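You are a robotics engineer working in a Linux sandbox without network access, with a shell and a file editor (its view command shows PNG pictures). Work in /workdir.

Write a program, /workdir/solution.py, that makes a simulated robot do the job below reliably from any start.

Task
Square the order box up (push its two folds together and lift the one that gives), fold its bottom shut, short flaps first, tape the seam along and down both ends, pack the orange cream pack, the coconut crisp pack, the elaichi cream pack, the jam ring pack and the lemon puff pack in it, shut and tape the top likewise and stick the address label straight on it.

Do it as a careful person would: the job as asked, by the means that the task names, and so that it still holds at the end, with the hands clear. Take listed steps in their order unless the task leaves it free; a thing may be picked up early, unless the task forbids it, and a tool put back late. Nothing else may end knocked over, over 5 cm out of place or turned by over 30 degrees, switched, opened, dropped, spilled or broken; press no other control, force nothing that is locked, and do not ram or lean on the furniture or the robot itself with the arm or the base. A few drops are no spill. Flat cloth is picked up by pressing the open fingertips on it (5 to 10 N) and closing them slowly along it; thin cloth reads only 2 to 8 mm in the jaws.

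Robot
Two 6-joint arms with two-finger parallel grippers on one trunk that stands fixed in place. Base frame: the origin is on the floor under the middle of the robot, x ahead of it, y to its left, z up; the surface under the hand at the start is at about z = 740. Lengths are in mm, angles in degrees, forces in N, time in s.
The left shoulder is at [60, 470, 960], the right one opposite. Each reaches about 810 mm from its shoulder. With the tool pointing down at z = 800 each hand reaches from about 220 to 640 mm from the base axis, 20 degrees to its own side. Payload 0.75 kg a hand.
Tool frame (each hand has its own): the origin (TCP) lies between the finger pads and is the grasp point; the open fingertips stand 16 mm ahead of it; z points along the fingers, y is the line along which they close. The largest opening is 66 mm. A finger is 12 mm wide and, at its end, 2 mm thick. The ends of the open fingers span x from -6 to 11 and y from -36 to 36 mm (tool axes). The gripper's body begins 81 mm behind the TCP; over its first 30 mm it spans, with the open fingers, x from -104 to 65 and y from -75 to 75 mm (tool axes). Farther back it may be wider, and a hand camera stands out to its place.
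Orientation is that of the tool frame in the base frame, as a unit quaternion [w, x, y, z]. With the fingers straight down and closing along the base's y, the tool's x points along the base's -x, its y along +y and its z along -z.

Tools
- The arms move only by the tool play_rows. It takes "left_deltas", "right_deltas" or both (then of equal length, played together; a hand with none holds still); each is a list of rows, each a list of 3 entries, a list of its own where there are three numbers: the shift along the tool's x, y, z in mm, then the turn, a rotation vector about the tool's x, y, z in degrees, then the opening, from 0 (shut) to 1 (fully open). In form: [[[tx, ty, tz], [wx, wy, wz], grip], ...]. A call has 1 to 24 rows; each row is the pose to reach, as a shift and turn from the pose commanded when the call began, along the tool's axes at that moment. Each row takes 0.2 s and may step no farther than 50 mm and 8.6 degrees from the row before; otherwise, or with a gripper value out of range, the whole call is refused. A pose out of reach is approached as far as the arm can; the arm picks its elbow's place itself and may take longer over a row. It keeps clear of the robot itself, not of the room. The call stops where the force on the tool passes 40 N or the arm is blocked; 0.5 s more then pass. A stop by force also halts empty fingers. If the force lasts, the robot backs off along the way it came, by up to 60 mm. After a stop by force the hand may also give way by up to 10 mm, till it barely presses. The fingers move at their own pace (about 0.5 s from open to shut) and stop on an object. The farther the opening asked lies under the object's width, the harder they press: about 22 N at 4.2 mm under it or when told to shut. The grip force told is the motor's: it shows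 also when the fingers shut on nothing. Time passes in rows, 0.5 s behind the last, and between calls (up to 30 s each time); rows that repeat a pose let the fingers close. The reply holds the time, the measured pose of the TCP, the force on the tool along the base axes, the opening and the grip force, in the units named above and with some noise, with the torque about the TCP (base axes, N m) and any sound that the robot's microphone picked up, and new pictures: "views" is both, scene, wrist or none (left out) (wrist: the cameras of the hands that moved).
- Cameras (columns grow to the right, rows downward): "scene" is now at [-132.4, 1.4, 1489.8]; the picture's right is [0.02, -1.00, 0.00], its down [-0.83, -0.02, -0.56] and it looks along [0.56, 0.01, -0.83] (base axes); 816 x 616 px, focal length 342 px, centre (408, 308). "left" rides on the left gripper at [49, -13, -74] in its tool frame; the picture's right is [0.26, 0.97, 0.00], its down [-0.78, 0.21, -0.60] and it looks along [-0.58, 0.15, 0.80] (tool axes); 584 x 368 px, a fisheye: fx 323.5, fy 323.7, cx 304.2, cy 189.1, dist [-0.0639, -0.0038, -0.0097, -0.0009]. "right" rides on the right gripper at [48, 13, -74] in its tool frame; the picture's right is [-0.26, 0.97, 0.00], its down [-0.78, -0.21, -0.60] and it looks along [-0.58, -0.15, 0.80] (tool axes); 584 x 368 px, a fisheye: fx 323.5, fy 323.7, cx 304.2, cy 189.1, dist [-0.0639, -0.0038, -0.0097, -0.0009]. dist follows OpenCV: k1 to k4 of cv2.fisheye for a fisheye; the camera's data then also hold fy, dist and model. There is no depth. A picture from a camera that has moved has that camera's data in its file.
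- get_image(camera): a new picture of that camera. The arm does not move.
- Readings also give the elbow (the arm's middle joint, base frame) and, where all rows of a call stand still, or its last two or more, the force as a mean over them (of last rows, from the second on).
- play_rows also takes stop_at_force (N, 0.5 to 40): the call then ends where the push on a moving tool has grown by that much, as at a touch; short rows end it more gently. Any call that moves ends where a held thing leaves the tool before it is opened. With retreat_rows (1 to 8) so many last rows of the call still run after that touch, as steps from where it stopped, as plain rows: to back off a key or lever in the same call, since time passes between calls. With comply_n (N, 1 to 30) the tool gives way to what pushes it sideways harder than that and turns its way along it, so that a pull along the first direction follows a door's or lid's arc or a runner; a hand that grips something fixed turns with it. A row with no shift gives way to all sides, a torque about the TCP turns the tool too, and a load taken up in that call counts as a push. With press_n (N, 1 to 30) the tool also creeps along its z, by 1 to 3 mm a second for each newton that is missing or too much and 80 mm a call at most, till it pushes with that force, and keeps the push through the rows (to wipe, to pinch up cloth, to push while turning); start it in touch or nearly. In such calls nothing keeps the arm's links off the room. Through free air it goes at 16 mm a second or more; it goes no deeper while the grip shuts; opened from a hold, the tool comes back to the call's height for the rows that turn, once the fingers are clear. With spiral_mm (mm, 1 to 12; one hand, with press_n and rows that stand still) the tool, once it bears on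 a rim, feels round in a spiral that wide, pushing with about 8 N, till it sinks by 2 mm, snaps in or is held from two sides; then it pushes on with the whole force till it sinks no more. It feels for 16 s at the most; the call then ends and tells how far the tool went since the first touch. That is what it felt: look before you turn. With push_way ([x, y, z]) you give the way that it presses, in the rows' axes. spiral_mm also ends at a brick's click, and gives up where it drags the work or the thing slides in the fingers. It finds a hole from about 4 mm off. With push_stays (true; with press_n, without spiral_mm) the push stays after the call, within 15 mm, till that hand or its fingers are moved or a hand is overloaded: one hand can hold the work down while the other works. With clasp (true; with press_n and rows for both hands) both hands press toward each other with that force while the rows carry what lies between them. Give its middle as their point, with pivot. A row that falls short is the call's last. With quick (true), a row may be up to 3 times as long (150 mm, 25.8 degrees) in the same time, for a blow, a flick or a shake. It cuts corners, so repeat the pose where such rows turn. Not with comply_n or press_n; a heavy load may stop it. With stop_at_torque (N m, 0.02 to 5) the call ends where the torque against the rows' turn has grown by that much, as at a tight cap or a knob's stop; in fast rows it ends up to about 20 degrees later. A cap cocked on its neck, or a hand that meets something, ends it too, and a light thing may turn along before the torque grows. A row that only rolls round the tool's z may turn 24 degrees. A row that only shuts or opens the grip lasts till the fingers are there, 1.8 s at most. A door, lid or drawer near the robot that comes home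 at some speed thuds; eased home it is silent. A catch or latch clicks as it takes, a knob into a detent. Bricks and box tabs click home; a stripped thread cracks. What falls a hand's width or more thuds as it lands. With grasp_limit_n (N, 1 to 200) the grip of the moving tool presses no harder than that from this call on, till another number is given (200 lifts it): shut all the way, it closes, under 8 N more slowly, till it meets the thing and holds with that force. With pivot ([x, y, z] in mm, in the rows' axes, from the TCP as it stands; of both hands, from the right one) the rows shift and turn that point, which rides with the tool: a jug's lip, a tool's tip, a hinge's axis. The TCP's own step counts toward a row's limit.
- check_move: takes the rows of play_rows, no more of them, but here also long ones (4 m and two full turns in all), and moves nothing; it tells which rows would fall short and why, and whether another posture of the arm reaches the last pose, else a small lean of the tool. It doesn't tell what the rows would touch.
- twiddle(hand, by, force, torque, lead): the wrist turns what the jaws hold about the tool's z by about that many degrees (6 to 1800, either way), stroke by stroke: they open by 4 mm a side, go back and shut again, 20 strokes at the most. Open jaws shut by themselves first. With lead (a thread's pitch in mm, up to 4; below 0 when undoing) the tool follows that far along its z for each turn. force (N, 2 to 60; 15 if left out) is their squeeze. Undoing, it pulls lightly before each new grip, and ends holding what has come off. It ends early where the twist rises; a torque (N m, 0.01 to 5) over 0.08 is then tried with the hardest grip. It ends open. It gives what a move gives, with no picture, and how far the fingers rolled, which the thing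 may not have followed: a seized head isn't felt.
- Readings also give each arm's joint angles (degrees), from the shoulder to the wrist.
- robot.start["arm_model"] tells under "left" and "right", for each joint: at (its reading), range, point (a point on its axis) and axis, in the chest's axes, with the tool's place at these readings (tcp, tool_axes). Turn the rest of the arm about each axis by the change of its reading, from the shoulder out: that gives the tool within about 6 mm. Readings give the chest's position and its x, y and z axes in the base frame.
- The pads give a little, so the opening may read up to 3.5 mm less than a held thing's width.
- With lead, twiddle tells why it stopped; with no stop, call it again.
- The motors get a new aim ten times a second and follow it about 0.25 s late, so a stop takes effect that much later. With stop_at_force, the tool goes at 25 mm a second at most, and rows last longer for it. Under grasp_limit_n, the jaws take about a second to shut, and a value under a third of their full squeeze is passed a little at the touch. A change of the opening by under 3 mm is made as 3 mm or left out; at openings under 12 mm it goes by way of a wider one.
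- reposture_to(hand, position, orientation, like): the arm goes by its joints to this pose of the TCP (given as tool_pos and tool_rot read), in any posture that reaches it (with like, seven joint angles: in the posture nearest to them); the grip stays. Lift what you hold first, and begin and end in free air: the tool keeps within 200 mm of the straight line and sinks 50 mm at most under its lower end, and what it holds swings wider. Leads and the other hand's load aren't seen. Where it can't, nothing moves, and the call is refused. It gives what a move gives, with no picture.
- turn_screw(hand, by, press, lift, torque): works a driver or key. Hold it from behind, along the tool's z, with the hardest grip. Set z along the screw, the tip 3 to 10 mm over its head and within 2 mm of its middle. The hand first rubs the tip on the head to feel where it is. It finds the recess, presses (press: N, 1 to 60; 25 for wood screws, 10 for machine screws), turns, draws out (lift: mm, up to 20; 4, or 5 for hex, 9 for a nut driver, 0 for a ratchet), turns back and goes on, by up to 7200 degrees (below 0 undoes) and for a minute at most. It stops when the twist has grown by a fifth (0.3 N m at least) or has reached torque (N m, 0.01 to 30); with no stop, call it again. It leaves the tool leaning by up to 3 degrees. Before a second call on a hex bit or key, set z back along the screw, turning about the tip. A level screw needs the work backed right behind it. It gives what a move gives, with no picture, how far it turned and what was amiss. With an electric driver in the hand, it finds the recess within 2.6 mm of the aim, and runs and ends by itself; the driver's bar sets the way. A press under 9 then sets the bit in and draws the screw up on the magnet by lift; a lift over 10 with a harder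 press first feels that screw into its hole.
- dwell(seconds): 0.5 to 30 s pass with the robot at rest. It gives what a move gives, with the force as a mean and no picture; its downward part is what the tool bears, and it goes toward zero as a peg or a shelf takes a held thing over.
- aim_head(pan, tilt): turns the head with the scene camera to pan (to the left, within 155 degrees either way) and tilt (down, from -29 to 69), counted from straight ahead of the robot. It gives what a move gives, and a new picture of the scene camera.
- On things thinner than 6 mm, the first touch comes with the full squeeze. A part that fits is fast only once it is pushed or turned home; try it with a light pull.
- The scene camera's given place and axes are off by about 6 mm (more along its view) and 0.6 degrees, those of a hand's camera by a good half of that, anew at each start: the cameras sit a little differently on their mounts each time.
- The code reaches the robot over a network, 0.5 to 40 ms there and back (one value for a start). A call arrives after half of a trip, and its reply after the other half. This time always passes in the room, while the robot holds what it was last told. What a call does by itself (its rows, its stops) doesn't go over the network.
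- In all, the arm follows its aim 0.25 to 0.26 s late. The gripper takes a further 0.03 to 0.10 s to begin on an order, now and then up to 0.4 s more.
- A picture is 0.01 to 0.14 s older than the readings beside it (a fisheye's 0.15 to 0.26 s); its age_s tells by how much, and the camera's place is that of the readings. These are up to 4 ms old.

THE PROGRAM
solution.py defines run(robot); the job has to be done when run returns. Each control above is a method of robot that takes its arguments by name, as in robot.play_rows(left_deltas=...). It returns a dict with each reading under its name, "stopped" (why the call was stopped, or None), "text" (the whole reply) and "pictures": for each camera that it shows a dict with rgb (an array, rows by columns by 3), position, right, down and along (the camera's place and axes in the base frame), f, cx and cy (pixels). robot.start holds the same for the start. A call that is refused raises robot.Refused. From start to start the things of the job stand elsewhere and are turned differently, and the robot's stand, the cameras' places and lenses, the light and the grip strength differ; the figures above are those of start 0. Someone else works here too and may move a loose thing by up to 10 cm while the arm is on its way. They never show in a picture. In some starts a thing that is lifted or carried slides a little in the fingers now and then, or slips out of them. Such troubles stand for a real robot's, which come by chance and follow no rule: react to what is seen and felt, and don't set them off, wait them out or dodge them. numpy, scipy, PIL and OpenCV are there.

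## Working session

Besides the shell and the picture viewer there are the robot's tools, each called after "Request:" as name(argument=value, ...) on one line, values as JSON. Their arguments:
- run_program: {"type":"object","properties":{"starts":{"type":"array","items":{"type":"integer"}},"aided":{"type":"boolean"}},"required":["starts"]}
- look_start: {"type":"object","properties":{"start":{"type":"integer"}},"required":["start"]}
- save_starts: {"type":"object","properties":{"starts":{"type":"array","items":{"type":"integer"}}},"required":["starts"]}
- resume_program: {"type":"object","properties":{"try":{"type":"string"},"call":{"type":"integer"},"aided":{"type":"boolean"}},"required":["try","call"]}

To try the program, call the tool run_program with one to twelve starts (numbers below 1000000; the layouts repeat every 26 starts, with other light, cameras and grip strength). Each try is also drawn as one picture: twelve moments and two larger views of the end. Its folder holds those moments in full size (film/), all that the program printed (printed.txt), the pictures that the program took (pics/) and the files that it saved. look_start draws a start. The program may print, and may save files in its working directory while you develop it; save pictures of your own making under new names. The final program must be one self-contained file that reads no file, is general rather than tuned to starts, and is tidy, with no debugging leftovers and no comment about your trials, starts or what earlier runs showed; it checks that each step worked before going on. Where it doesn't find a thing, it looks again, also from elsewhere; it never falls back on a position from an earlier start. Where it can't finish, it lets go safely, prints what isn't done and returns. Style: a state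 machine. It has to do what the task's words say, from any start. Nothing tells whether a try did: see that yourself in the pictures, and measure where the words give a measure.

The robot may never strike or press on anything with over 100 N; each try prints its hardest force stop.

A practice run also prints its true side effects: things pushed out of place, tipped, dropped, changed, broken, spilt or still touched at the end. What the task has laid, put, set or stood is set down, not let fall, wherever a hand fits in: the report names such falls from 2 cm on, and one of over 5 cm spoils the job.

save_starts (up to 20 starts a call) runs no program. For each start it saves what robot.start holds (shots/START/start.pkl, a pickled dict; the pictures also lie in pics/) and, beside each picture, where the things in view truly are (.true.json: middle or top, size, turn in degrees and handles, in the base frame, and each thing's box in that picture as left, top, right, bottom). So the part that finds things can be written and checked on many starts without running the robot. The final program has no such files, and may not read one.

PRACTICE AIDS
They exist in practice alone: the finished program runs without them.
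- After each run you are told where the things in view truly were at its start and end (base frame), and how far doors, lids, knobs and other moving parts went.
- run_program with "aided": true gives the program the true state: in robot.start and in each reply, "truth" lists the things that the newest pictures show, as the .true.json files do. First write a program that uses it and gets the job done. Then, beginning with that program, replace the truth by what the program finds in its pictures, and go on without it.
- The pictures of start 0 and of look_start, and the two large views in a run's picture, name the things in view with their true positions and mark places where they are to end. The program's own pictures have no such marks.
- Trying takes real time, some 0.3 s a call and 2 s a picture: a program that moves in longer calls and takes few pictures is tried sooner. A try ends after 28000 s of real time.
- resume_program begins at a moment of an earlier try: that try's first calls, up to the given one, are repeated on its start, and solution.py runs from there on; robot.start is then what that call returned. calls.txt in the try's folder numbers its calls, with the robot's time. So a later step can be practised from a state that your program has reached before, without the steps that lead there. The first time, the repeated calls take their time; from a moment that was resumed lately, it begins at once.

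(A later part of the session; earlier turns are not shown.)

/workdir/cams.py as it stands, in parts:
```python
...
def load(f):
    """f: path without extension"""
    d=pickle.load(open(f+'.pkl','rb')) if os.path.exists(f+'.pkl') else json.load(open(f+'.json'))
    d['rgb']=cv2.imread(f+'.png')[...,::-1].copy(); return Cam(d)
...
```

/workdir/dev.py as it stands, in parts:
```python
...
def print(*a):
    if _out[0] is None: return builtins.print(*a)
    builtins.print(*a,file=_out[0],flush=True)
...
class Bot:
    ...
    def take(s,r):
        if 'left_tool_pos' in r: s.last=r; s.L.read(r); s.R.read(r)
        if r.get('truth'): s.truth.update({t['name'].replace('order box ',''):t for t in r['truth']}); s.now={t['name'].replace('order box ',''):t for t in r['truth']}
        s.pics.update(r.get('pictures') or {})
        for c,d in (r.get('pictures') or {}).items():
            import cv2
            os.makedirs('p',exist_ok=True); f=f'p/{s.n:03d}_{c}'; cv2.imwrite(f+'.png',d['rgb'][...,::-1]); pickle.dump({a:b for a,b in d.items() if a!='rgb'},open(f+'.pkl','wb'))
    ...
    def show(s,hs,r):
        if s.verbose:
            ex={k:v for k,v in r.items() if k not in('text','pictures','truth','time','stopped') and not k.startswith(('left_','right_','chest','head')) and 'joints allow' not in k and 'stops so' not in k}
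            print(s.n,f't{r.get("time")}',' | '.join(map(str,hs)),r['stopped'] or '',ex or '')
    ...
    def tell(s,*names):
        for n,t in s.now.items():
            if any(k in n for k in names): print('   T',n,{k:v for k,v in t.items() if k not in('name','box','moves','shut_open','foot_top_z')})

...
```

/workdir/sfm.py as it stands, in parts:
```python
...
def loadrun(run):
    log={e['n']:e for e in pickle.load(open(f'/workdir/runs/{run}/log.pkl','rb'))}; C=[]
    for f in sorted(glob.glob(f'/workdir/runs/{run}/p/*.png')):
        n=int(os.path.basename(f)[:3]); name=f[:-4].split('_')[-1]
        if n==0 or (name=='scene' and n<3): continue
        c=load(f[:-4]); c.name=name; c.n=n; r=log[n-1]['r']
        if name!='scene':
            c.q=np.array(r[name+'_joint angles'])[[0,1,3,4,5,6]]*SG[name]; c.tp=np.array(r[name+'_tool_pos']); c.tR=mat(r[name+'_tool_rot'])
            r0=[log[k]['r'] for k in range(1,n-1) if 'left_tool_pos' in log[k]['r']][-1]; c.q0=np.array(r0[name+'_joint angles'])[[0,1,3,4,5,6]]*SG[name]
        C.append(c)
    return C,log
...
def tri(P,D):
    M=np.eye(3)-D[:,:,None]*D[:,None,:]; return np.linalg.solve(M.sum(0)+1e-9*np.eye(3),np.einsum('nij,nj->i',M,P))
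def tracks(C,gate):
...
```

View /workdir/tmp/m.png

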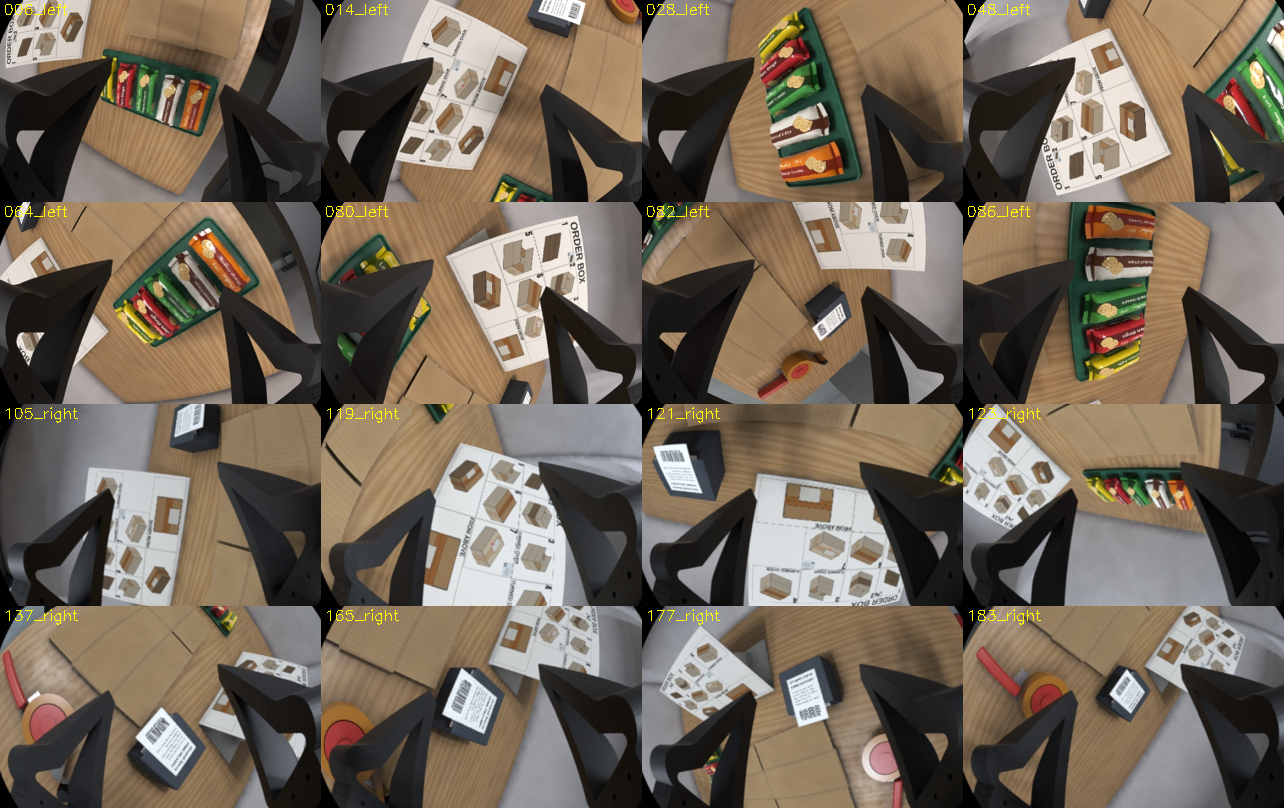

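```bash
mkdir -p /workdir/src; cd /workdir; cat > src/a_geom.py <<'E'
import cv2
import numpy as np
from scipy.optimize import least_squares
from scipy.spatial.transform import Rotation

X, Y, Z = np.eye(3)
TABLE = 740.0


class Trouble(Exception):
    """A step did not give the result that it should have."""


# ---------------------------------------------------------------- geometry

def vec(*values):
    return np.array(values, float)


def unit(v):
    return np.asarray(v, float) / np.linalg.norm(v)


def sind(a):
    return np.sin(np.radians(a))


def cosd(a):
    return np.cos(np.radians(a))


def wrap(a, period=360.0):
    return (a + period / 2) % period - period / 2


def heading(v):
    return np.degrees(np.arctan2(v[1], v[0]))


def turn(v):
    """Rotation matrix of a rotation vector in degrees."""
    return cv2.Rodrigues(np.radians(np.asarray(v, float)))[0]


def turn_of(R):
    return np.degrees(Rotation.from_matrix(R).as_rotvec())


def frame(z, y):
    """Tool axes from the way the fingers point and the line they close along."""
    z = unit(z)
    y = unit(y - z * (y @ z))
    return np.column_stack([np.cross(y, z), y, z])


def from_quat(q):
    return Rotation.from_quat([q[1], q[2], q[3], q[0]]).as_matrix()


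def to_quat(R):
    x, y, z, w = Rotation.from_matrix(R).as_quat().tolist()
    return [w, x, y, z]


# -------------------------------------------------------------- kinematics
# Joints: waist, shoulder, elbow, forearm roll, wrist pitch, wrist roll.

UPPER_ARM, FOREARM, HAND, ELBOW_CRANK = 305.9, 300.0, 200.0, 11.25
JOINT_LOW = vec(-175, -104, 2, -175, -105, -175)
JOINT_HIGH = vec(175, 70, 178, 175, 126, 175)


def chain(shoulder, q):
    """Tool position and axes, and a point and the axis of each joint."""
    waist = turn(Z * q[0])
    elbow = shoulder + waist @ vec(sind(q[1] + ELBOW_CRANK), 0, cosd(q[1] + ELBOW_CRANK)) * UPPER_ARM
    fore = waist @ turn(Y * (q[1] + q[2] - 90))
    wrist = elbow + FOREARM * fore[:, 0]
    rolled = fore @ turn(X * q[3])
    hand = rolled @ turn(Y * q[4]) @ turn(X * q[5])
    R = np.column_stack([-hand[:, 2], hand[:, 1], hand[:, 0]])
    points = np.array([shoulder, shoulder, elbow, wrist, wrist, wrist])
    axes = np.array([Z, waist[:, 1], waist[:, 1], fore[:, 0], rolled[:, 1], hand[:, 0]])
    return wrist + HAND * R[:, 2], R, points, axes


def jacobian(shoulder, q, at):
    """Shift of a point (mm) and turn (degrees) for a degree of each joint."""
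    _, _, points, axes = chain(shoulder, q)
    return np.vstack([np.radians(np.cross(axes, at - points)).T, axes.T])


def postures(shoulder, p, R):
    """Both wrist postures that give a tool pose; none if it is out of reach."""
    w = p - HAND * R[:, 2] - shoulder
    d = np.linalg.norm(w)
    if not 60 < d < UPPER_ARM + FOREARM - 0.5:
        return []
    lift = np.degrees(np.arccos((UPPER_ARM ** 2 + d * d - FOREARM ** 2) / (2 * UPPER_ARM * d)))
    bend = np.degrees(np.arccos((d * d - UPPER_ARM ** 2 - FOREARM ** 2) / (2 * UPPER_ARM * FOREARM)))
    arm = [heading(w), np.degrees(np.arctan2(np.hypot(w[0], w[1]), w[2])) - lift - ELBOW_CRANK, bend + ELBOW_CRANK]
    fore = turn(Z * arm[0]) @ turn(Y * (arm[1] + arm[2] - 90))
    M = fore.T @ np.column_stack([R[:, 2], R[:, 1], -R[:, 0]])
    a, b, c = np.degrees([np.arctan2(M[1, 0], -M[2, 0]), np.arccos(np.clip(M[0, 0], -1, 1)),
                          np.arctan2(M[0, 1], M[0, 2])])
    return [vec(*arm, a, b, c), vec(*arm, wrap(a + 180), -b, wrap(c + 180))]


def joint_room(q):
    """Degrees left to the nearest joint limit."""
    return min((q - JOINT_LOW).min(), (JOINT_HIGH - q).min())


# ----------------------------------------------------------------- cameras

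class View:
    """A picture with the pose and the lens of the camera that took it."""

    def __init__(self, picture):
        self.rgb = picture['rgb']
        self.p = np.array(picture['position'], float)
        u, _, vt = np.linalg.svd(np.column_stack([picture['right'], picture['down'], picture['along']]))
        self.R = u @ vt
        self.focal = vec(picture['f'], picture.get('fy', picture['f']))
        self.centre = vec(picture['cx'], picture['cy'])
        self.dist = picture.get('dist')

    def _stretch(self, angle):
        a2, k = angle * angle, self.dist
        return 1 + a2 * (k[0] + a2 * (k[1] + a2 * (k[2] + a2 * k[3])))

    def pixel(self, points):
        q = (np.asarray(points, float) - self.p) @ self.R
        if self.dist is None:
            return q[..., :2] / np.maximum(q[..., 2:], 1.0) * self.focal + self.centre
        r = np.hypot(q[..., 0], q[..., 1]) + 1e-9
        angle = np.arctan2(r, q[..., 2])
        scale = angle * self._stretch(np.minimum(angle, 1.15)) / r
        return q[..., :2] * scale[..., None] * self.focal + self.centre

    def ray(self, pixels):
        m = (np.asarray(pixels, float) - self.centre) / self.focal
        if self.dist is None:
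            q = np.concatenate([m, np.ones_like(m[..., :1])], -1)
        else:
            r = np.linalg.norm(m, axis=-1, keepdims=True) + 1e-9
            angle = r
            for _ in range(10):
                angle = r / self._stretch(np.minimum(angle, 1.15))
            q = np.concatenate([m / r * np.sin(angle), np.cos(angle)], -1)
        q = q @ self.R.T
        return q / np.linalg.norm(q, axis=-1, keepdims=True)

    def on_level(self, pixels, z):
        d = self.ray(pixels)
        return self.p + d * (z - self.p[2]) / d[..., 2:]
E
cat > src/b_arms.py <<'E'


# -------------------------------------------------------------------- arms

TIP = 16.0                                              # fingertips ahead of the TCP
PLAY = vec(0.06, 0.07, 0.15, 0.40, 0.23, 0.30)          # links trail their motors by this (degrees)
SAG = vec(0, 0.15, -0.10, 0, 0, 0)                      # motors rest this far off their aim ...
SAG_PER_NM = vec(0, 0.145, 0.155, 0.45, 0.30, 0.5)      # ... and this much more under load
DRAG = vec(0.08, 0.20, 0.14, 0.17, 0.25, 0.30)          # friction makes them trail by this ...
DRAG_PER_NM = vec(0, 0.085, 0.105, 0.40, 0.05, 0.3)     # ... and by this much more under load


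class Arm:
    """One arm. Poses are true ones: joint offsets, play, sag and friction are allowed for here."""

    def __init__(self, name, reading):
        self.name = name
        self.side = 1 if name == 'left' else -1
        self.signs = vec(-1, 1, 1, -1, 1, -1) if name == 'left' else np.ones(6)
        self.shoulder = np.array(reading['chest position']) + reading['arm_model'][name]['point'][1]
        self.offset = np.zeros(6)
        self.mount = (np.zeros(3), np.eye(3))
        self.way = np.zeros(6)
        self.load = (0.0, np.zeros(3))
        self.read(reading)
        self.grip = min(1.0, self.opening / 66)
        self.aim = (self.read_p, self.read_R)
        self.goal_q = self.q

    def read(self, reading):
        self.motors = np.array(reading[self.name + '_joint angles'])[[0, 1, 3, 4, 5, 6]] * self.signs
        self.read_p = np.array(reading[self.name + '_tool_pos'])
        self.read_R = from_quat(reading[self.name + '_tool_rot'])
        self.force = np.array(reading[self.name + '_wrist_force'])
        self.opening = reading[self.name + '_opening']

    @property
    def q(self):
        return self.motors + self.offset - PLAY * self.way

    @property
    def pose(self):
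        """Where the tool is."""
        p, R = chain(self.shoulder, self.q)[:2]
        p0, R0 = chain(self.shoulder, self.motors)[:2]
        return self.read_p + p - p0, R @ R0.T @ self.read_R

    @property
    def goal(self):
        """Where the tool was last sent."""
        return chain(self.shoulder, self.goal_q)[:2]

    @property
    def lag(self):
        """How far the tool is held off its goal; it pushes with about 2 N for each mm."""
        return self.pose[0] - self.goal[0]

    def solve(self, p, R, near=None):
        """The joint angles for a pose that lie nearest to the given ones."""
        near = self.goal_q if near is None else near
        found = postures(self.shoulder, p, R)
        if not found:
            raise Trouble(f'the {self.name} arm cannot reach {np.round(p)}')
        return min(found, key=lambda q: np.abs(q - near).sum())

    def command(self, q, way):
        """The pose to command so that the joints, moving this way, come to rest at q."""
        p, R, points, axes = chain(self.shoulder, q)
        shoulder, elbow, wrist = points[1:4]
        weights = [((shoulder + elbow) / 2, 7.8, 2), (elbow + 0.35 * (wrist - elbow), 3.1, 3),
                   (elbow + 0.8 * (wrist - elbow), 3.9, 4), (wrist + 40 * R[:, 2], 1.2, 5),
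                   (wrist + 100 * R[:, 2] - 10 * R[:, 0], 6.4, 6), (p + R @ self.load[1], self.load[0], 6)]
        torque = np.zeros(6)
        for at, newtons, joints in weights:
            torque[:joints] += newtons / 1000 * (np.cross(at - points, -Z) * axes).sum(1)[:joints]
        lead = (PLAY + DRAG + DRAG_PER_NM * np.abs(torque)) * way - SAG - SAG_PER_NM * torque
        return chain(self.shoulder, q - self.offset + lead)[:2]

    def plan(self, path):
        """Rows (joints, way, commanded pose, grip) along a path of (position, axes, grip)."""
        q, way, rows = self.goal_q, self.way, []
        for p, R, grip in path:
            new = self.solve(p, R, q)
            if joint_room(new - self.offset) < 1 or np.abs(new - q).max() > 60:
                raise Trouble(f'the {self.name} arm has no posture for {np.round(p)}')
            q, way = new, np.clip(way + (new - q) / 0.15, -1, 1)
            rows.append((q, way, self.command(q, way), grip))
        return rows


class Body:
    """The robot: both arms and the cameras."""

    def __init__(self, robot):
        self.robot = robot
        self.left, self.right = self.arms = Arm('left', robot.start), Arm('right', robot.start)
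        self.head_shift, self.head_turn = np.zeros(3), np.eye(3)

    def call(self, name, **arguments):
        try:
            reply = getattr(self.robot, name)(**arguments)
        except self.robot.Refused as refusal:
            raise Trouble(f'{name} was refused: {refusal}') from None
        if 'left_tool_pos' in reply:
            for arm in self.arms:
                arm.read(reply)
        return reply

    def look(self, arm=None):
        """A picture from an arm's camera or, with none, from the head's."""
        name = arm.name if arm else 'scene'
        view = View(self.call('get_image', camera=name)['pictures'][name])
        view.arm = arm
        if arm is None:
            view.p, view.R = view.p + self.head_shift, self.head_turn @ view.R
        else:
            p, view.tool = arm.pose
            to_true = view.tool @ arm.read_R.T
            view.p = p + to_true @ (view.p - arm.read_p) + view.tool @ arm.mount[0]
            view.R = view.tool @ arm.mount[1] @ arm.read_R.T @ view.R
            view.q = arm.q
        return view

    def swing(self, arm, q):
        """Takes an arm through free air to these joint angles."""
        way = np.clip(arm.way + (q - arm.q) / 0.15, -1, 1)
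        p, R = arm.command(q, way)
        like = np.insert((q - arm.offset) * arm.signs, 2, 0.0)
        reply = self.call('reposture_to', hand=arm.name, position=p.tolist(), orientation=to_quat(R),
                          like=like.tolist())
        arm.goal_q, arm.way, arm.aim = q, way, (p, R)
        if reply['stopped']:
            arm.goal_q, arm.aim = arm.q, (arm.read_p, arm.read_R)
            raise Trouble(f'the {arm.name} arm was stopped on its way')

    def move(self, routes, step=30.0, spin=6.0, wait=0, **options):
        """Moves arms in step along their lists of (position, axes, grip); None keeps a value.

        Returns why the move was stopped, or None."""
        paths = {arm: [(*arm.goal, arm.grip)] for arm in routes}
        for i in range(max(map(len, routes.values()))):
            legs, count = {}, 1
            for arm, route in routes.items():
                old = paths[arm][-1]
                new = tuple(route[min(i, len(route) - 1)]) + (None, None)
                p, R, grip = (was if now is None else now for was, now in zip(old, new))
                legs[arm] = (old, p - old[0], turn_of(old[1].T @ R), grip)
                count = max(count, np.linalg.norm(legs[arm][1]) / step, np.linalg.norm(legs[arm][2]) / spin)
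            count = int(np.ceil(count - 1e-6))
            for arm, (old, shift, twist, grip) in legs.items():
                paths[arm] += [(old[0] + shift * k / count, old[1] @ turn(twist * k / count), grip)
                               for k in range(1, count + 1)]
        plans = {arm: arm.plan(path[1:] + path[-1:] * wait) for arm, path in paths.items()}
        for first in range(0, len(next(iter(plans.values()))), 24):
            stopped = self._play({arm: rows[first:first + 24] for arm, rows in plans.items()}, options)
            if stopped:
                return stopped
        return None

    def _play(self, plans, options):
        deltas = {arm.name + '_deltas': [[(arm.aim[1].T @ (p - arm.aim[0])).tolist(),
                                          turn_of(arm.aim[1].T @ R).tolist(), float(grip)]
                                         for _, _, (p, R), grip in rows] for arm, rows in plans.items()}
        stopped = self.call('play_rows', **deltas, **options)['stopped']
        for arm, rows in plans.items():
            if stopped:
                _, arm.way, _, arm.grip = min(rows, key=lambda row: np.abs(row[0] - arm.q).sum())
                arm.goal_q, arm.aim = arm.q, (arm.read_p, arm.read_R)
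            else:
                arm.goal_q, arm.way, arm.aim, arm.grip = rows[-1]
        return stopped

    def go(self, arm, *route, **options):
        return self.move({arm: route}, **options)
E
cat > src/c_calib.py <<'E'


# ------------------------------------------------------------- calibration

REST = {'left': vec(14, -29, 110, 0, 99, 14), 'right': vec(-14, -29, 110, 0, 99, -14)}
SURVEY = {'left': [(-30, -22, 123, -6, 63, -62), (-57, -10, 104, 20, 69, -150), (-43, 35, 35, 11, 64, -135),
                   (-44, 38, 70, 17, 112, -45), (-18, 4, 132, 140, 27, -24), (-66, 19, 115, 68, 68, 120),
                   (-37, 18, 70, 14, 60, 89), (2, 8, 120, -72, 57, 30)],
          'right': [(21, -24, 126, 35, 44, 23), (18, 10, 117, 79, 33, -17), (36, 52, 60, 92, 38, -20),
                    (50, 58, 25, -16, 77, 20), (74, 60, 37, -72, 102, -25), (72, 21, 92, -28, 36, -3),
                    (18, 7, 87, -6, 42, -150), (7, 29, 72, 51, 89, 19)]}


def finger_mask(views):
    """True where the pictures of one hand show the room and not its own fingers."""
    bright = np.percentile([view.rgb.max(2) for view in views], 70, axis=0)
    return cv2.erode((bright > 0.5 * np.median(bright[:120, 200:400])).astype(np.uint8), np.ones((9, 9))) > 0


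def match_features(views, masks):
    """Each view's key points, and the pairs of them that look alike in two views."""
    sift = cv2.SIFT_create(1500, contrastThreshold=0.012)
    pixels, looks, pairs = [], [], {}
    for view, mask in zip(views, masks):
        keys, look = sift.detectAndCompute(cv2.cvtColor(view.rgb, cv2.COLOR_RGB2GRAY), mask)
        if look is None or len(keys) < 10:
            raise Trouble('a camera shows nothing')
        pixels.append(np.array([key.pt for key in keys]) - 0.25)
        looks.append(np.sqrt(look / look.sum(1, keepdims=True)))
    for i in range(len(views)):
        for j in range(i):
            likeness = looks[i] @ looks[j].T
            rows, best = np.arange(len(likeness)), likeness.argmax(1)
            first = likeness[rows, best]
            mutual = likeness.max(0)[best] == first
            likeness[rows, best] = 0
            good = mutual & (1 - first < 0.6 * (1 - likeness.max(1)))
            pairs[i, j] = np.column_stack([rows[good], best[good]])
    return pixels, pairs


def triangulate(origins, rays):
    across = np.eye(3) - rays[:, :, None] * rays[:, None, :]
    return np.linalg.solve(across.sum(0) + 1e-9 * np.eye(3), np.einsum('nij,nj->i', across, origins))


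def landmarks(views, pixels, pairs, gate):
    """Points seen in several views whose rays meet within the gate (degrees), and their sightings."""
    rays = [view.ray(p) for view, p in zip(views, pixels)]
    groups = {}
    for (i, j), found in pairs.items():
        normal = np.cross(views[j].p - views[i].p, rays[i][found[:, 0]])
        miss = np.abs((normal * rays[j][found[:, 1]]).sum(1)) / np.linalg.norm(normal, axis=1)
        for a, b in found[miss < sind(gate)].tolist():
            one, other = groups.get((i, a), {i: a}), groups.get((j, b), {j: b})
            if not one.keys() & other.keys():
                joined = {**one, **other}
                groups.update({key: joined for key in joined.items()})
    points, sightings = [], []
    for group in {id(group): group for group in groups.values()}.values():
        origins = np.array([views[i].p for i in group])
        ways = np.array([rays[i][k] for i, k in group.items()])
        if len(group) < (3 if gate > 1 else 2) or np.ptp(ways, axis=0).max() < 0.12:
            continue
        point = triangulate(origins, ways)
        cosine = ((point - origins) * ways).sum(1) / np.linalg.norm(point - origins, axis=1)
        if cosine.min() > cosd(gate) and TABLE - 30 < point[2] < TABLE + 350 and 150 < point[0] < 1100:
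            sightings += [(i, len(points), *pixels[i][k]) for i, k in group.items()]
            points.append(point)
    return np.array(points), np.array(sightings)


def adjust(views, shifts, prior, points, sightings):
    """Bundle adjustment; moves the views and returns their summed shifts and each sighting's miss."""
    seen_by, which = sightings[:, :2].astype(int).T
    count = len(views)
    for _ in range(8):
        miss, by_point = np.zeros((len(which), 2)), np.zeros((len(which), 2, 3))
        for i, view in enumerate(views):
            own = seen_by == i
            at = view.pixel(points[which[own]])
            miss[own] = at - sightings[own, 2:]
            by_point[own] = np.stack([view.pixel(points[which[own]] + 0.01 * e) - at for e in np.eye(3)], 2) * 100
        lever = points[which] - np.array([view.p for view in views])[seen_by]
        by_view = np.concatenate([-by_point, np.radians(np.cross(by_point, lever[:, None]))], 2)
        size = np.linalg.norm(miss, axis=1)
        weight = 2 / (1 + (size / max(0.5, 1.5 * np.median(size))) ** 2)
        view_rows = np.zeros((len(which), 2, count, 6))
        view_rows[np.arange(len(which)), :, seen_by] = by_view
        view_rows = view_rows.reshape(len(which), 2, -1)
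        full = np.concatenate([by_point, view_rows, miss[..., None]], 2) * np.sqrt(weight)[:, None, None]
        blocks = np.zeros((len(points), 3, full.shape[2]))
        np.add.at(blocks, which, np.einsum('nai,naj->nij', full[..., :3], full))
        solved = np.linalg.solve(blocks[..., :3] + 1e-4 * np.eye(3), blocks[..., 3:])
        flat = full[..., 3:].reshape(2 * len(which), -1)
        normal = flat.T @ flat - blocks[..., 3:].reshape(-1, 6 * count + 1).T @ solved.reshape(-1, 6 * count + 1)
        change = -np.linalg.solve(normal[:-1, :-1] + prior, normal[:-1, -1] + prior @ shifts)
        points = points - solved @ np.append(change, 1)
        shifts = shifts + change
        for view, step in zip(views, change.reshape(-1, 6)):
            view.p, view.R = view.p + step[:3], turn(step[3:]) @ view.R
    return shifts, size


def calibrate(body, views):
    """Finds the joint offsets and how the cameras sit from overlapping pictures of the table."""
    for arm in body.arms:
        arm.clear = finger_mask([view for view in views if view.arm is arm])
    spread = np.concatenate([vec(1, 1, 1, 2.5, 1.5, 1.5, 2.5, 2.5, 2.5, 0.35, 0.35, 0.35)] * 2
                            + [vec(6, 6, 8, 0.6, 0.6, 0.6)]) ** 2
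    model, loose = np.zeros((6 * len(views), 30)), np.eye(6 * len(views)) * 1e-3
    for i, view in enumerate(views):
        rows = slice(6 * i, 6 * i + 6)
        if view.arm is None:
            model[rows, 24:] = np.eye(6)
        else:
            first = 12 * body.arms.index(view.arm)
            joints = jacobian(view.arm.shoulder, view.q, view.p)
            model[rows, first:first + 12] = np.hstack([joints, np.kron(np.eye(2), view.tool)])
            loose[rows, rows] += joints * vec(0.06, 0.1, 0.12, 0.25, 0.15, 0.2) ** 2 @ joints.T
    prior = np.linalg.inv(model * spread @ model.T + loose)
    pixels, pairs = match_features(views, [view.arm and view.arm.clear.astype(np.uint8) for view in views])
    shifts = np.zeros(6 * len(views))
    for gate in (5.0, 1.5, 0.5, 0.4):
        points, sightings = landmarks(views, pixels, pairs, gate)
        if len(points) < 40:
            raise Trouble('too few landmarks to calibrate on')
        shifts, miss = adjust(views, shifts, prior, points, sightings)
    found = spread * (model.T @ prior @ shifts)
    for arm, own in zip(body.arms, found[:24].reshape(2, 12)):
        arm.offset, arm.goal_q = arm.offset + own[:6], arm.goal_q + own[:6]
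        arm.mount = (arm.mount[0] + own[6:9], turn(own[9:]) @ arm.mount[1])
    body.head_shift, body.head_turn = body.head_shift + found[24:27], turn(found[27:]) @ body.head_turn
    return np.bincount(sightings[miss < 1.5, 0].astype(int), minlength=len(views))
E
cat > build.sh <<'E'
#!/bin/bash
cat /workdir/src/[a-z]_*.py > /workdir/lib.py
E
chmod +x build.sh; ./build.sh
cat > tap.py <<'E'
"""development tap around the robot: log, pictures, truth, snapshots"""
import os,sys,pickle,builtins,time
os.environ.setdefault('OMP_NUM_THREADS','1')
from lib import *
np.set_printoptions(precision=1,suppress=True,linewidth=220)
_out=[None]
def say(*a):
    builtins.print(*a,file=_out[0] or sys.stdout,flush=True)
class Tap:
    def __init__(s,robot,n=0):
        _out[0]=open('out.txt','w'); s.robot=robot; s.Refused=robot.Refused; s.start=robot.start; s.n=n; s.truth={}; s.now={}; s.log=open('log.pkl','wb'); s.take('start',{},robot.start)
    def take(s,name,k,r):
        if r.get('truth'): s.now={t['name'].replace('order box ',''):t for t in r['truth']}; s.truth.update(s.now)
        for c,d in (r.get('pictures') or {}).items():
            os.makedirs('p',exist_ok=True); cv2.imwrite(f'p/{s.n:03d}_{c}.png',d['rgb'][...,::-1])
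        s.reply=r
        rr={a:b for a,b in r.items() if a not in('pictures','text')}; rr['pictures']={c:{a:b for a,b in d.items() if a!='rgb'} for c,d in (r.get('pictures') or {}).items()}
        pickle.dump(dict(n=s.n,name=name,k=k,r=rr),s.log); s.log.flush()
    def __getattr__(s,name):
        def f(**k):
            try: r=getattr(s.robot,name)(**k)
            except s.Refused as e: say('REFUSED',name,e); raise
            s.n+=1; s.take(name,k,r); return r
        return f
def readlog(run):
    f=open(f'/workdir/runs/{run}/log.pkl','rb'); L=[]
    while True:
        try: L.append(pickle.load(f))
        except EOFError: return L
def armstr(a):
    p,R=a.pose; return f'{a.name[0].upper()} {p} lag{a.lag} r{turn_of(R@a.goal[1].T)} F{a.force} o{a.opening} q{a.q.round().astype(int)}'
def extra(r):
    return {k:v for k,v in r.items() if k not in('text','pictures','truth','time','stopped','taken') and not k.startswith(('left_','right_','chest','head')) and 'joints allow' not in k and 'stops so' not in k} or ''
VERB=[True]
def _wrap():
    play,swing,look=Body._play,Body.swing,Body.look
    def _play(s,plans,options):
        st=play(s,plans,options)
        if VERB[0] or st: say(s.robot.n,' | '.join(armstr(a) for a in plans),(st or '')[:90],extra(s.robot.reply))
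        return st
    def _swing(s,arm,q):
        try: swing(s,arm,q)
        finally:
            if VERB[0]: say(s.robot.n,'swing',armstr(arm),(s.robot.reply['stopped'] or '')[:90],extra(s.robot.reply))
    def _look(s,arm=None):
        v=look(s,arm); v.n=s.robot.n; d={k:x for k,x in v.__dict__.items() if k not in('rgb','arm')}; d['name']=arm.name if arm else 'scene'; d['truth']=s.robot.now
        pickle.dump(d,open(f'p/{v.n:03d}_{d["name"]}.pkl','wb'))
        if VERB[0]: say(v.n,'look',d['name'])
        return v
    Body._play,Body.swing,Body.look=_play,_swing,_look
_wrap()
def loadview(f):
    f=f[:-4] if f[-4]=='.' else f
    v=View.__new__(View); v.__dict__.update(pickle.load(open(f+'.pkl','rb'))); v.rgb=cv2.imread(f+'.png')[...,::-1].copy(); v.arm=None; return v
def snap(obj,body,tag=''):
    """save state at the current call number"""
    t=body.robot; body.robot=None; os.makedirs('snap',exist_ok=True); pickle.dump(obj,open(f'snap/{t.n}.pkl','wb')); body.robot=t; say('--- SNAP',t.n,tag)
def restore(robot,run,n):
    obj=pickle.load(open(f'/workdir/runs/{run}/snap/{n}.pkl','rb')); body=obj if isinstance(obj,Body) else obj.body; body.robot=Tap(robot,n); return obj
def angles(b):
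    T=b.robot.now
    say('   ANG',' '.join(f"{''.join(w[0] for w in n.split())}={t['now']:.0f}" for n,t in sorted(T.items()) if 'now' in t),'| box',*[T.get('order box',{}).get(k) for k in('centre','yaw','tilt')])
def tell(b,*names):
    for n,t in b.robot.now.items():
        if any(k in n for k in names): say('   T',n,{k:v for k,v in t.items() if k not in('name','box','moves','shut_open')})
def save(f,im): cv2.imwrite(f,np.ascontiguousarray(im[...,::-1]))
E
cat > solution.py <<'E'
import sys; sys.path.insert(0,'/workdir')
from tap import *
def run(robot):
    b=Body(Tap(robot)); b.call('aim_head',pan=0,tilt=52)
    for a in b.arms: b.swing(a,REST[a.name])
    views=[b.look()]
    for a in b.arms:
        for i,q in enumerate(SURVEY[a.name]):
            b.swing(a,vec(*q)); v=b.look(a)
            if i in(1,4):
                b.call('dwell',seconds=1); v=b.look(a)
            views.append(v)
        b.swing(a,REST[a.name])
    pickle.dump(([v.n for v in views]),open('views.pkl','wb')); snap(b,b,'raw')
    t=time.time(); say(calibrate(b,views),time.time()-t)
    np.set_printoptions(precision=2)
    for a in b.arms: say('CAL',a.name,a.offset,a.mount[0],turn_of(a.mount[1]))
    say('CAL head',b.head_shift,turn_of(b.head_turn))
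    b.look(); snap(b,b,'calibrated')
E
```

```text
(no output)
```

Request:
run_program(starts=[1,2,5,27], aided=true)

```text
start 1: the program ran to its end; ended at 54 s after 47 calls; force stops 0; side effects: none; picture: runs/014_start1/film.png
truly, at the start (base frame, mm): order box middle [421.0, 104.0, 742.0], turned -84.0 degrees; orange cream pack middle [313.0, 355.0, 766.0], turned -84.0 degrees; order box inside top [374.0, 99.0, 833.0], turned -84.0 degrees; coconut crisp pack middle [376.0, 367.0, 766.0], turned -87.0 degrees; elaichi cream pack middle [440.0, 367.0, 766.0], turned -83.0 degrees; jam ring pack middle [503.0, 379.0, 766.0], turned -86.0 degrees; lemon puff pack middle [568.0, 379.0, 766.0], turned -84.0 degrees; address label middle [637.0, -190.0, 815.0], turned -90.0 degrees; order box back bottom flap middle [340.0, -85.0, 752.0], turned to 0.0 degrees (shut 90.0, open 0.0); order box back wall middle [438.0, -75.0, 752.0], turned to 178.0 degrees (shut 90.0, open 0.0); order box front bottom flap middle [322.0, 94.0, 742.0], turned to 0.0 degrees (shut 90.0, open 0.0); order box left bottom flap middle [322.0, 135.0, 749.0], turned to 0.0 degrees (shut 90.0, open 0.0); order box left wall middle [417.0, 144.0, 749.0], turned to 2.0 degrees (shut 90.0, open 0.0); order tray middle [440.0, 370.0, 746.0], turned -85.0 degrees; order box back top flap middle [537.0, -65.0, 752.0], turned to 0.0 degrees (shut 90.0, open 0.0); order box front top flap middle [519.0, 114.0, 742.0], turned to 0.0 degrees (shut 90.0, open 0.0)
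truly, at the end (base frame, mm): order box middle [421.0, 104.0, 742.0], turned -84.0 degrees; orange cream pack middle [313.0, 355.0, 766.0], turned -84.0 degrees; order box inside top [374.0, 99.0, 833.0], turned -84.0 degrees; coconut crisp pack middle [376.0, 367.0, 766.0], turned -87.0 degrees; elaichi cream pack middle [440.0, 367.0, 766.0], turned -83.0 degrees; jam ring pack middle [503.0, 379.0, 766.0], turned -86.0 degrees; lemon puff pack middle [568.0, 379.0, 766.0], turned -84.0 degrees; address label middle [637.0, -190.0, 815.0], turned -90.0 degrees; red tape gun middle [423.0, -327.0, 769.0], turned -9.0 degrees; order tray middle [440.0, 370.0, 746.0], turned -85.0 degrees
truly, parts that move: order box back bottom flap turns from 90 (shut) to 0 (open) degrees: 0 at the start, 0 to 0 on the way, 0 at the end; order box back wall turns from 90 (shut) to 0 (open) degrees: 178 at the start, 178 to 178 on the way, 178 at the end; order box front bottom flap turns from 90 (shut) to 0 (open) degrees: 0 at the start, 0 to 0 on the way, 0 at the end; order box left bottom flap turns from 90 (shut) to 0 (open) degrees: 0 at the start, 0 to 0 on the way, 0 at the end; order box left wall turns from 90 (shut) to 0 (open) degrees: 2 at the start, 2 to 2 on the way, 2 at the end; order box back top flap turns from 90 (shut) to 0 (open) degrees: 0 at the start, 0 to 0 on the way, 0 at the end; order box front top flap turns from 90 (shut) to 0 (open) degrees: 0 at the start, 0 to 0 on the way, 0 at the end; order box left top flap turns from 90 (shut) to 0 (open) degrees: 0 at the start, 0 to 0 on the way, 0 at the end

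start 2: the program ran to its end; ended at 53 s after 47 calls; force stops 0; side effects: none; picture: runs/014_start2/film.png
truly, at the start (base frame, mm): order box middle [467.0, 104.0, 742.0], turned -82.0 degrees; orange cream pack middle [367.0, 371.0, 766.0], turned -84.0 degrees; order box inside top [420.0, 97.0, 833.0], turned -82.0 degrees; coconut crisp pack middle [431.0, 382.0, 766.0], turned -87.0 degrees; elaichi cream pack middle [495.0, 381.0, 766.0], turned -83.0 degrees; jam ring pack middle [558.0, 393.0, 766.0], turned -86.0 degrees; lemon puff pack middle [622.0, 392.0, 766.0], turned -84.0 degrees; address label middle [700.0, -188.0, 815.0], turned -91.0 degrees; order box back bottom flap middle [394.0, -88.0, 752.0], turned to 0.0 degrees (shut 90.0, open 0.0); order box front bottom flap middle [369.0, 90.0, 742.0], turned to 0.0 degrees (shut 90.0, open 0.0); order box left bottom flap middle [367.0, 130.0, 749.0], turned to 0.0 degrees (shut 90.0, open 0.0); order box back wall middle [492.0, -74.0, 752.0], turned to 178.0 degrees (shut 90.0, open 0.0); order box left wall middle [461.0, 143.0, 749.0], turned to 2.0 degrees (shut 90.0, open 0.0); order tray middle [495.0, 384.0, 746.0], turned -85.0 degrees; order box back top flap middle [590.0, -60.0, 752.0], turned to 0.0 degrees (shut 90.0, open 0.0); order box front top flap middle [564.0, 118.0, 742.0], turned to 0.0 degrees (shut 90.0, open 0.0)
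truly, at the end (base frame, mm): order box middle [467.0, 104.0, 742.0], turned -82.0 degrees; orange cream pack middle [367.0, 371.0, 766.0], turned -84.0 degrees; order box inside top [420.0, 97.0, 833.0], turned -82.0 degrees; coconut crisp pack middle [431.0, 382.0, 766.0], turned -87.0 degrees; elaichi cream pack middle [495.0, 381.0, 766.0], turned -83.0 degrees; jam ring pack middle [558.0, 393.0, 766.0], turned -86.0 degrees; lemon puff pack middle [622.0, 392.0, 766.0], turned -84.0 degrees; address label middle [700.0, -188.0, 815.0], turned -91.0 degrees; red tape gun middle [454.0, -343.0, 769.0], turned -1.0 degrees
truly, parts that move: order box back bottom flap turns from 90 (shut) to 0 (open) degrees: 0 at the start, 0 to 0 on the way, 0 at the end; order box front bottom flap turns from 90 (shut) to 0 (open) degrees: 0 at the start, 0 to 0 on the way, 0 at the end; order box left bottom flap turns from 90 (shut) to 0 (open) degrees: 0 at the start, 0 to 0 on the way, 0 at the end; order box back wall turns from 90 (shut) to 0 (open) degrees: 178 at the start, 178 to 178 on the way, 178 at the end; order box left wall turns from 90 (shut) to 0 (open) degrees: 2 at the start, 2 to 2 on the way, 2 at the end; order box back top flap turns from 90 (shut) to 0 (open) degrees: 0 at the start, 0 to 0 on the way, 0 at the end; order box front top flap turns from 90 (shut) to 0 (open) degrees: 0 at the start, 0 to 0 on the way, 0 at the end; order box left top flap turns from 90 (shut) to 0 (open) degrees: 0 at the start, 0 to 0 on the way, 0 at the end

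start 5: the program ran to its end; ended at 53 s after 47 calls; force stops 0; side effects: none; picture: runs/014_start5/film.png
truly, at the start (base frame, mm): order box middle [420.0, 103.0, 742.0], turned -90.0 degrees; orange cream pack middle [312.0, 358.0, 766.0], turned -85.0 degrees; order box inside top [373.0, 103.0, 833.0], turned -90.0 degrees; coconut crisp pack middle [375.0, 368.0, 766.0], turned -88.0 degrees; elaichi cream pack middle [439.0, 366.0, 766.0], turned -84.0 degrees; jam ring pack middle [503.0, 376.0, 766.0], turned -87.0 degrees; lemon puff pack middle [567.0, 375.0, 766.0], turned -85.0 degrees; address label middle [637.0, -190.0, 815.0], turned -90.0 degrees; order box back bottom flap middle [322.0, -78.0, 752.0], turned to 0.0 degrees (shut 90.0, open 0.0); order box back wall middle [421.0, -77.0, 752.0], turned to 178.0 degrees (shut 90.0, open 0.0); order box front bottom flap middle [321.0, 102.0, 742.0], turned to 0.0 degrees (shut 90.0, open 0.0); order box left bottom flap middle [325.0, 142.0, 749.0], turned to 0.0 degrees (shut 90.0, open 0.0); order box left wall middle [420.0, 143.0, 749.0], turned to 2.0 degrees (shut 90.0, open 0.0); order box back top flap middle [520.0, -76.0, 752.0], turned to 0.0 degrees (shut 90.0, open 0.0); order box front top flap middle [519.0, 104.0, 742.0], turned to 0.0 degrees (shut 90.0, open 0.0); order tray middle [439.0, 369.0, 746.0], turned -86.0 degrees
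truly, at the end (base frame, mm): order box middle [420.0, 103.0, 742.0], turned -90.0 degrees; orange cream pack middle [312.0, 358.0, 766.0], turned -85.0 degrees; order box inside top [373.0, 103.0, 833.0], turned -90.0 degrees; coconut crisp pack middle [375.0, 368.0, 766.0], turned -88.0 degrees; elaichi cream pack middle [439.0, 366.0, 766.0], turned -84.0 degrees; jam ring pack middle [503.0, 376.0, 766.0], turned -87.0 degrees; lemon puff pack middle [567.0, 375.0, 766.0], turned -85.0 degrees; address label middle [637.0, -190.0, 815.0], turned -90.0 degrees; order tray middle [439.0, 369.0, 746.0], turned -86.0 degrees
truly, parts that move: order box back bottom flap turns from 90 (shut) to 0 (open) degrees: 0 at the start, 0 to 0 on the way, 0 at the end; order box back wall turns from 90 (shut) to 0 (open) degrees: 178 at the start, 178 to 178 on the way, 178 at the end; order box front bottom flap turns from 90 (shut) to 0 (open) degrees: 0 at the start, 0 to 0 on the way, 0 at the end; order box left bottom flap turns from 90 (shut) to 0 (open) degrees: 0 at the start, 0 to 0 on the way, 0 at the end; order box left wall turns from 90 (shut) to 0 (open) degrees: 2 at the start, 2 to 2 on the way, 2 at the end; order box back top flap turns from 90 (shut) to 0 (open) degrees: 0 at the start, 0 to 0 on the way, 0 at the end; order box front top flap turns from 90 (shut) to 0 (open) degrees: 0 at the start, 0 to 0 on the way, 0 at the end; order box left top flap turns from 90 (shut) to 0 (open) degrees: 0 at the start, 0 to 0 on the way, 0 at the end

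start 27: the program ran to its end; ended at 53 s after 47 calls; force stops 0; side effects: none; picture: runs/014_start27/film.png
truly, at the start (base frame, mm): order box middle [421.0, 104.0, 742.0], turned -84.0 degrees; orange cream pack middle [313.0, 355.0, 766.0], turned -84.0 degrees; order box inside top [374.0, 99.0, 833.0], turned -84.0 degrees; coconut crisp pack middle [376.0, 367.0, 766.0], turned -87.0 degrees; elaichi cream pack middle [440.0, 367.0, 766.0], turned -83.0 degrees; jam ring pack middle [503.0, 379.0, 766.0], turned -86.0 degrees; lemon puff pack middle [568.0, 379.0, 766.0], turned -84.0 degrees; address label middle [637.0, -190.0, 815.0], turned -90.0 degrees; order box front bottom flap middle [322.0, 94.0, 742.0], turned to 0.0 degrees (shut 90.0, open 0.0); order box back bottom flap middle [340.0, -85.0, 752.0], turned to 0.0 degrees (shut 90.0, open 0.0); order box left bottom flap middle [322.0, 135.0, 749.0], turned to 0.0 degrees (shut 90.0, open 0.0); order box back wall middle [438.0, -75.0, 752.0], turned to 178.0 degrees (shut 90.0, open 0.0); order box left wall middle [417.0, 144.0, 749.0], turned to 2.0 degrees (shut 90.0, open 0.0); order tray middle [440.0, 370.0, 746.0], turned -85.0 degrees; order box front top flap middle [519.0, 114.0, 742.0], turned to 0.0 degrees (shut 90.0, open 0.0); order box left top flap middle [511.0, 153.0, 749.0], turned to 0.0 degrees (shut 90.0, open 0.0)
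truly, at the end (base frame, mm): order box middle [421.0, 104.0, 742.0], turned -84.0 degrees; orange cream pack middle [313.0, 355.0, 766.0], turned -84.0 degrees; order box inside top [374.0, 99.0, 833.0], turned -84.0 degrees; coconut crisp pack middle [376.0, 367.0, 766.0], turned -87.0 degrees; elaichi cream pack middle [440.0, 367.0, 766.0], turned -83.0 degrees; jam ring pack middle [503.0, 379.0, 766.0], turned -86.0 degrees; lemon puff pack middle [568.0, 379.0, 766.0], turned -84.0 degrees; address label middle [637.0, -190.0, 815.0], turned -90.0 degrees; red tape gun middle [423.0, -327.0, 769.0], turned -9.0 degrees; order tray middle [440.0, 370.0, 746.0], turned -85.0 degrees
truly, parts that move: order box front bottom flap turns from 90 (shut) to 0 (open) degrees: 0 at the start, 0 to 0 on the way, 0 at the end; order box back bottom flap turns from 90 (shut) to 0 (open) degrees: 0 at the start, 0 to 0 on the way, 0 at the end; order box left bottom flap turns from 90 (shut) to 0 (open) degrees: 0 at the start, 0 to 0 on the way, 0 at the end; order box back wall turns from 90 (shut) to 0 (open) degrees: 178 at the start, 178 to 178 on the way, 178 at the end; order box left wall turns from 90 (shut) to 0 (open) degrees: 2 at the start, 2 to 2 on the way, 2 at the end; order box front top flap turns from 90 (shut) to 0 (open) degrees: 0 at the start, 0 to 0 on the way, 0 at the end; order box left top flap turns from 90 (shut) to 0 (open) degrees: 0 at the start, 0 to 0 on the way, 0 at the end; order box back top flap turns from 90 (shut) to 0 (open) degrees: 0 at the start, 0 to 0 on the way, 0 at the end
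```

```bash
cd /workdir; for s in 1 2 5 27; do tail -6 runs/014_start$s/out.txt | head -4; done; grep swing runs/014_start1/out.txt | cut -c1-130; cat > tmp/t.py <<'E'
import sys; sys.path.insert(0,'/workdir')
from tap import *
import glob
np.set_printoptions(precision=2)
for s in(1,2):
    L=readlog(f'014_start{s}')
    for i,e in enumerate(L):
        if e['name']=='dwell':
            h=L[i-1]['k']['camera']; a,b=[cv2.imread(f'/workdir/runs/014_start{s}/p/{n:03d}_{h}.png',0) for n in(e['n']-1,e['n']+1)]
            p=cv2.goodFeaturesToTrack(a,200,0.02,8); q,st,_=cv2.calcOpticalFlowPyrLK(a,b,p,None)
            print(h,np.median((q-p)[:,0],0),np.percentile(np.linalg.norm((q-p)[:,0],axis=1),80),np.array(e['r'][h+'_joint angles'])-L[i-2]['r'][h+'_joint angles'],L[i-1]['r']['pictures'][h]['age_s'])
E
python3 tmp/t.py
```

```text
[106 147 211 256 123 293 144 146 311 214 203 266 228 227 261 198 156] 5.765634298324585
CAL left [ 0.75 -0.82  0.5  -2.27 -0.3   0.39] [-0.1  -0.7   1.11] [-0.16 -0.09  0.03]
CAL right [-0.7  -0.31 -0.17  2.17  0.57  0.96] [ 1.26  2.73 -2.17] [0.17 0.08 0.02]
CAL head [-6.12 -3.78 -1.  ] [-0.33 -0.05 -0.45]
[125 136 230 295 109 295 126 128 396 152 179 285 283 198 234 206 108] 5.854725122451782
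CAL left [ 0.83  0.14  0.05 -2.62  0.92  1.65] [-2.36  0.4   1.26] [-0.33  0.03  0.1 ]
CAL right [ 0.71  0.49 -0.4  -1.96  1.27 -1.54] [ 2.22  1.73 -4.95] [-0.    0.08 -0.1 ]
CAL head [-3.04 -4.93  9.18] [ 0.04 -0.1  -0.66]
[131 123 248 329 130 284 142 136 330 254 252 253 286 227 320 218 191] 5.660499811172485
CAL left [-1.03  0.   -0.07  3.35 -0.57  0.97] [-3.33  0.75  0.19] [-0.52 -0.21  0.05]
CAL right [-0.79  0.02 -0.56  2.38  0.71 -0.87] [ 4.98  2.72 -4.32] [ 0.29 -0.19 -0.07]
CAL head [ 3.32 -0.47 -4.28] [-0.4  -0.4  -0.21]
[ 91  90 162 261  92 231  93 118 303 214 221 253 240 234 247 195 164] 5.6079699993133545
CAL left [ 0.55 -0.7   0.44 -2.23 -0.22  0.2 ] [-2.25  2.98  2.5 ] [ 0.18 -0.29 -0.02]
CAL right [-0.81 -0.41 -0.02  2.4   0.66  0.54] [-2.53  3.43 -1.53] [ 0.29 -0.24 -0.04]
CAL head [-3.42 -2.66 -0.6 ] [-0.27 -0.04 -0.38]
2 swing L [ 256.7  519.2 1098.8] lag[-0.2  0.1  0.5] r[-0.  -0.1  0. ] F[1.5 0.5 1.1] o66.0 q[ 14 -29 110   0  99  14]  
3 swing R [ 257.2 -519.1 1098.7] lag[ 0.3 -0.   0.4] r[ 0.  -0.1  0.1] F[2.4 0.2 1.8] o66.0 q[-14 -29 110   0  99 -14]  
5 swing L [ 304.2  308.3 1011.5] lag[ 0.1  0.8 -0.6] r[0.3 0.  0.1] F[0.8 0.3 0.8] o66.0 q[-30 -22 123  -6  63 -62]  
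7 swing L [ 312.8  199.1 1065.5] lag[0.5 0.6 0.5] r[-0.   0.2  0.2] F[-1.4  1.8 -1.4] o66.0 q[ -57  -10  104   20   69 -150]  
11 swing L [ 555.7   54.5 1140.3] lag[ 0.2 -0.3  1.9] r[-0.2 -0.2 -0. ] F[-3.9  4.2 -2.8] o66.0 q[ -43   35   35   11   64 -135]  
13 swing L [379.2 238.  920.9] lag[ 0.4  0.6 -0.7] r[-0.   0.  -0.2] F[ 0.8 -0.5  1.5] o66.0 q[-44  38  70  17 112 -45]  
15 swing L [517.3 382.1 959. ] lag[-0.7 -0.4 -0.6] r[ 0.3 -0.1 -0.3] F[ 4.  -1.9 -1.5] o66.0 q[-18   4 132 140  27 -24]  
19 swing L [369.3 197.4 913.8] lag[-0.5  0.5 -0.1] r[ 0.1 -0.1  0.2] F[0.  2.7 0.3] o66.0 q[-66  19 115  68  68 120]  
21 swing L [ 528.6  169.3 1075.5] lag[ 0.2 -0.1  2.5] r[-0.  -0.2  0.2] F[ 1.  -0.9 -1.4] o66.0 q[-37  18  70  14  60  89]  
23 swing L [456.2 324.6 956.2] lag[-0.2  0.4 -0.1] r[0.2 0.2 0.2] F[ 3.1  0.8 -0.7] o66.0 q[  2   8 120 -72  57  30]  
25 swing L [ 256.6  518.8 1099.3] lag[-0.3 -0.3  0.9] r[ 0.1 -0.3  0. ] F[-1.1  0.3 -1.2] o66.0 q[ 14 -29 110   0  99  14]  
26 swing R [ 352.  -273.7 1054.6] lag[ 0.5 -1.  -0.3] r[ 0.1  0.1 -0. ] F[0.9 0.  1. ] o66.0 q[ 21 -24 126  35  44  23]  
28 swing R [ 475.7 -222.1  947.1] lag[ 0.   0.4 -0. ] r[-0.  -0.2  0.2] F[-2.8 -0.2  0.6] o66.0 q[ 18  10 117  79  33 -18]  
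32 swing R [551.6  41.9 931.2] lag[-1.5  1.5  0.9] r[-0.3 -0.3  0.1] F[-3.7 -3.6  0.9] o66.0 q[ 36  52  60  92  38 -20]  
34 swing R [520.1  -5.7 924.6] lag[ 0.4 -0.1  0. ] r[ 0.2  0.2 -0.1] F[-2.7 -4.2 -0.9] o66.0 q[ 50  58  24 -16  78  20]  
36 swing R [386.4  -2.5 966.7] lag[-0.9  0.9 -0.3] r[-0.4  0.1  0.1] F[ 0.1 -0.8  0.2] o66.0 q[ 74  60  36 -72 102 -26]  
40 swing R [280.9  33.9 943.2] lag[-0.7 -0.   0.3] r[-0.1 -0.  -0. ] F[ 0.9  5.  -1.9] o66.0 q[ 72  21  92 -28  36  -3]  
42 swing R [ 572.1 -318.1 1086.8] lag[-0.   0.2  0.3] r[-0.   0.   0.1] F[ 0.1  0.2 -1.3] o66.0 q[  18    7   87   -6   42 -150]  
44 swing R [ 509.  -257.8 1012.8] lag[0.  0.5 0.7] r[-0.  -0.  -0.1] F[-3.9  0.  -1.1] o66.0 q[ 7 29 72 51 89 19]  
46 swing R [ 256.4 -518.7 1098.4] lag[-0.5  0.4  0.1] r[ 0.1 -0.2  0.2] F[3.  0.2 0.5] o66.0 q[-14 -29 110   0  99 -14]  
left [ 1.52 -1.41] 3.523423 [ 0.   0.   0.   0.  -0.1  0.1  0.1] 0.215
left [ 3.44 -3.14] 5.232919 [ 0.  -0.1  0.   0.1 -0.2  0.   0. ] 0.234
right [-0.44 -0.93] 3.0120554 [-0.1  0.1  0.  -0.1  0.1 -0.1  0. ] 0.196
right [1.24 2.43] 4.75578 [ 0.   0.1  0.   0.  -0.2  0.   0. ] 0.188
left [ 1.18 -0.16] 2.9828813 [ 0.   0.   0.  -0.1  0.   0.1  0. ] 0.204
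left [ 2.52 -1.65] 4.0108204 [ 0.   0.   0.   0.1  0.   0.  -0.1] 0.203
right [-0.18 -1.62] 5.1512513 [-0.1  0.1  0.  -0.1  0.1  0.   0. ] 0.172
right [1.03 1.98] 4.2420974 [ 0.   0.   0.  -0.1 -0.1  0.   0. ] 0.154
```

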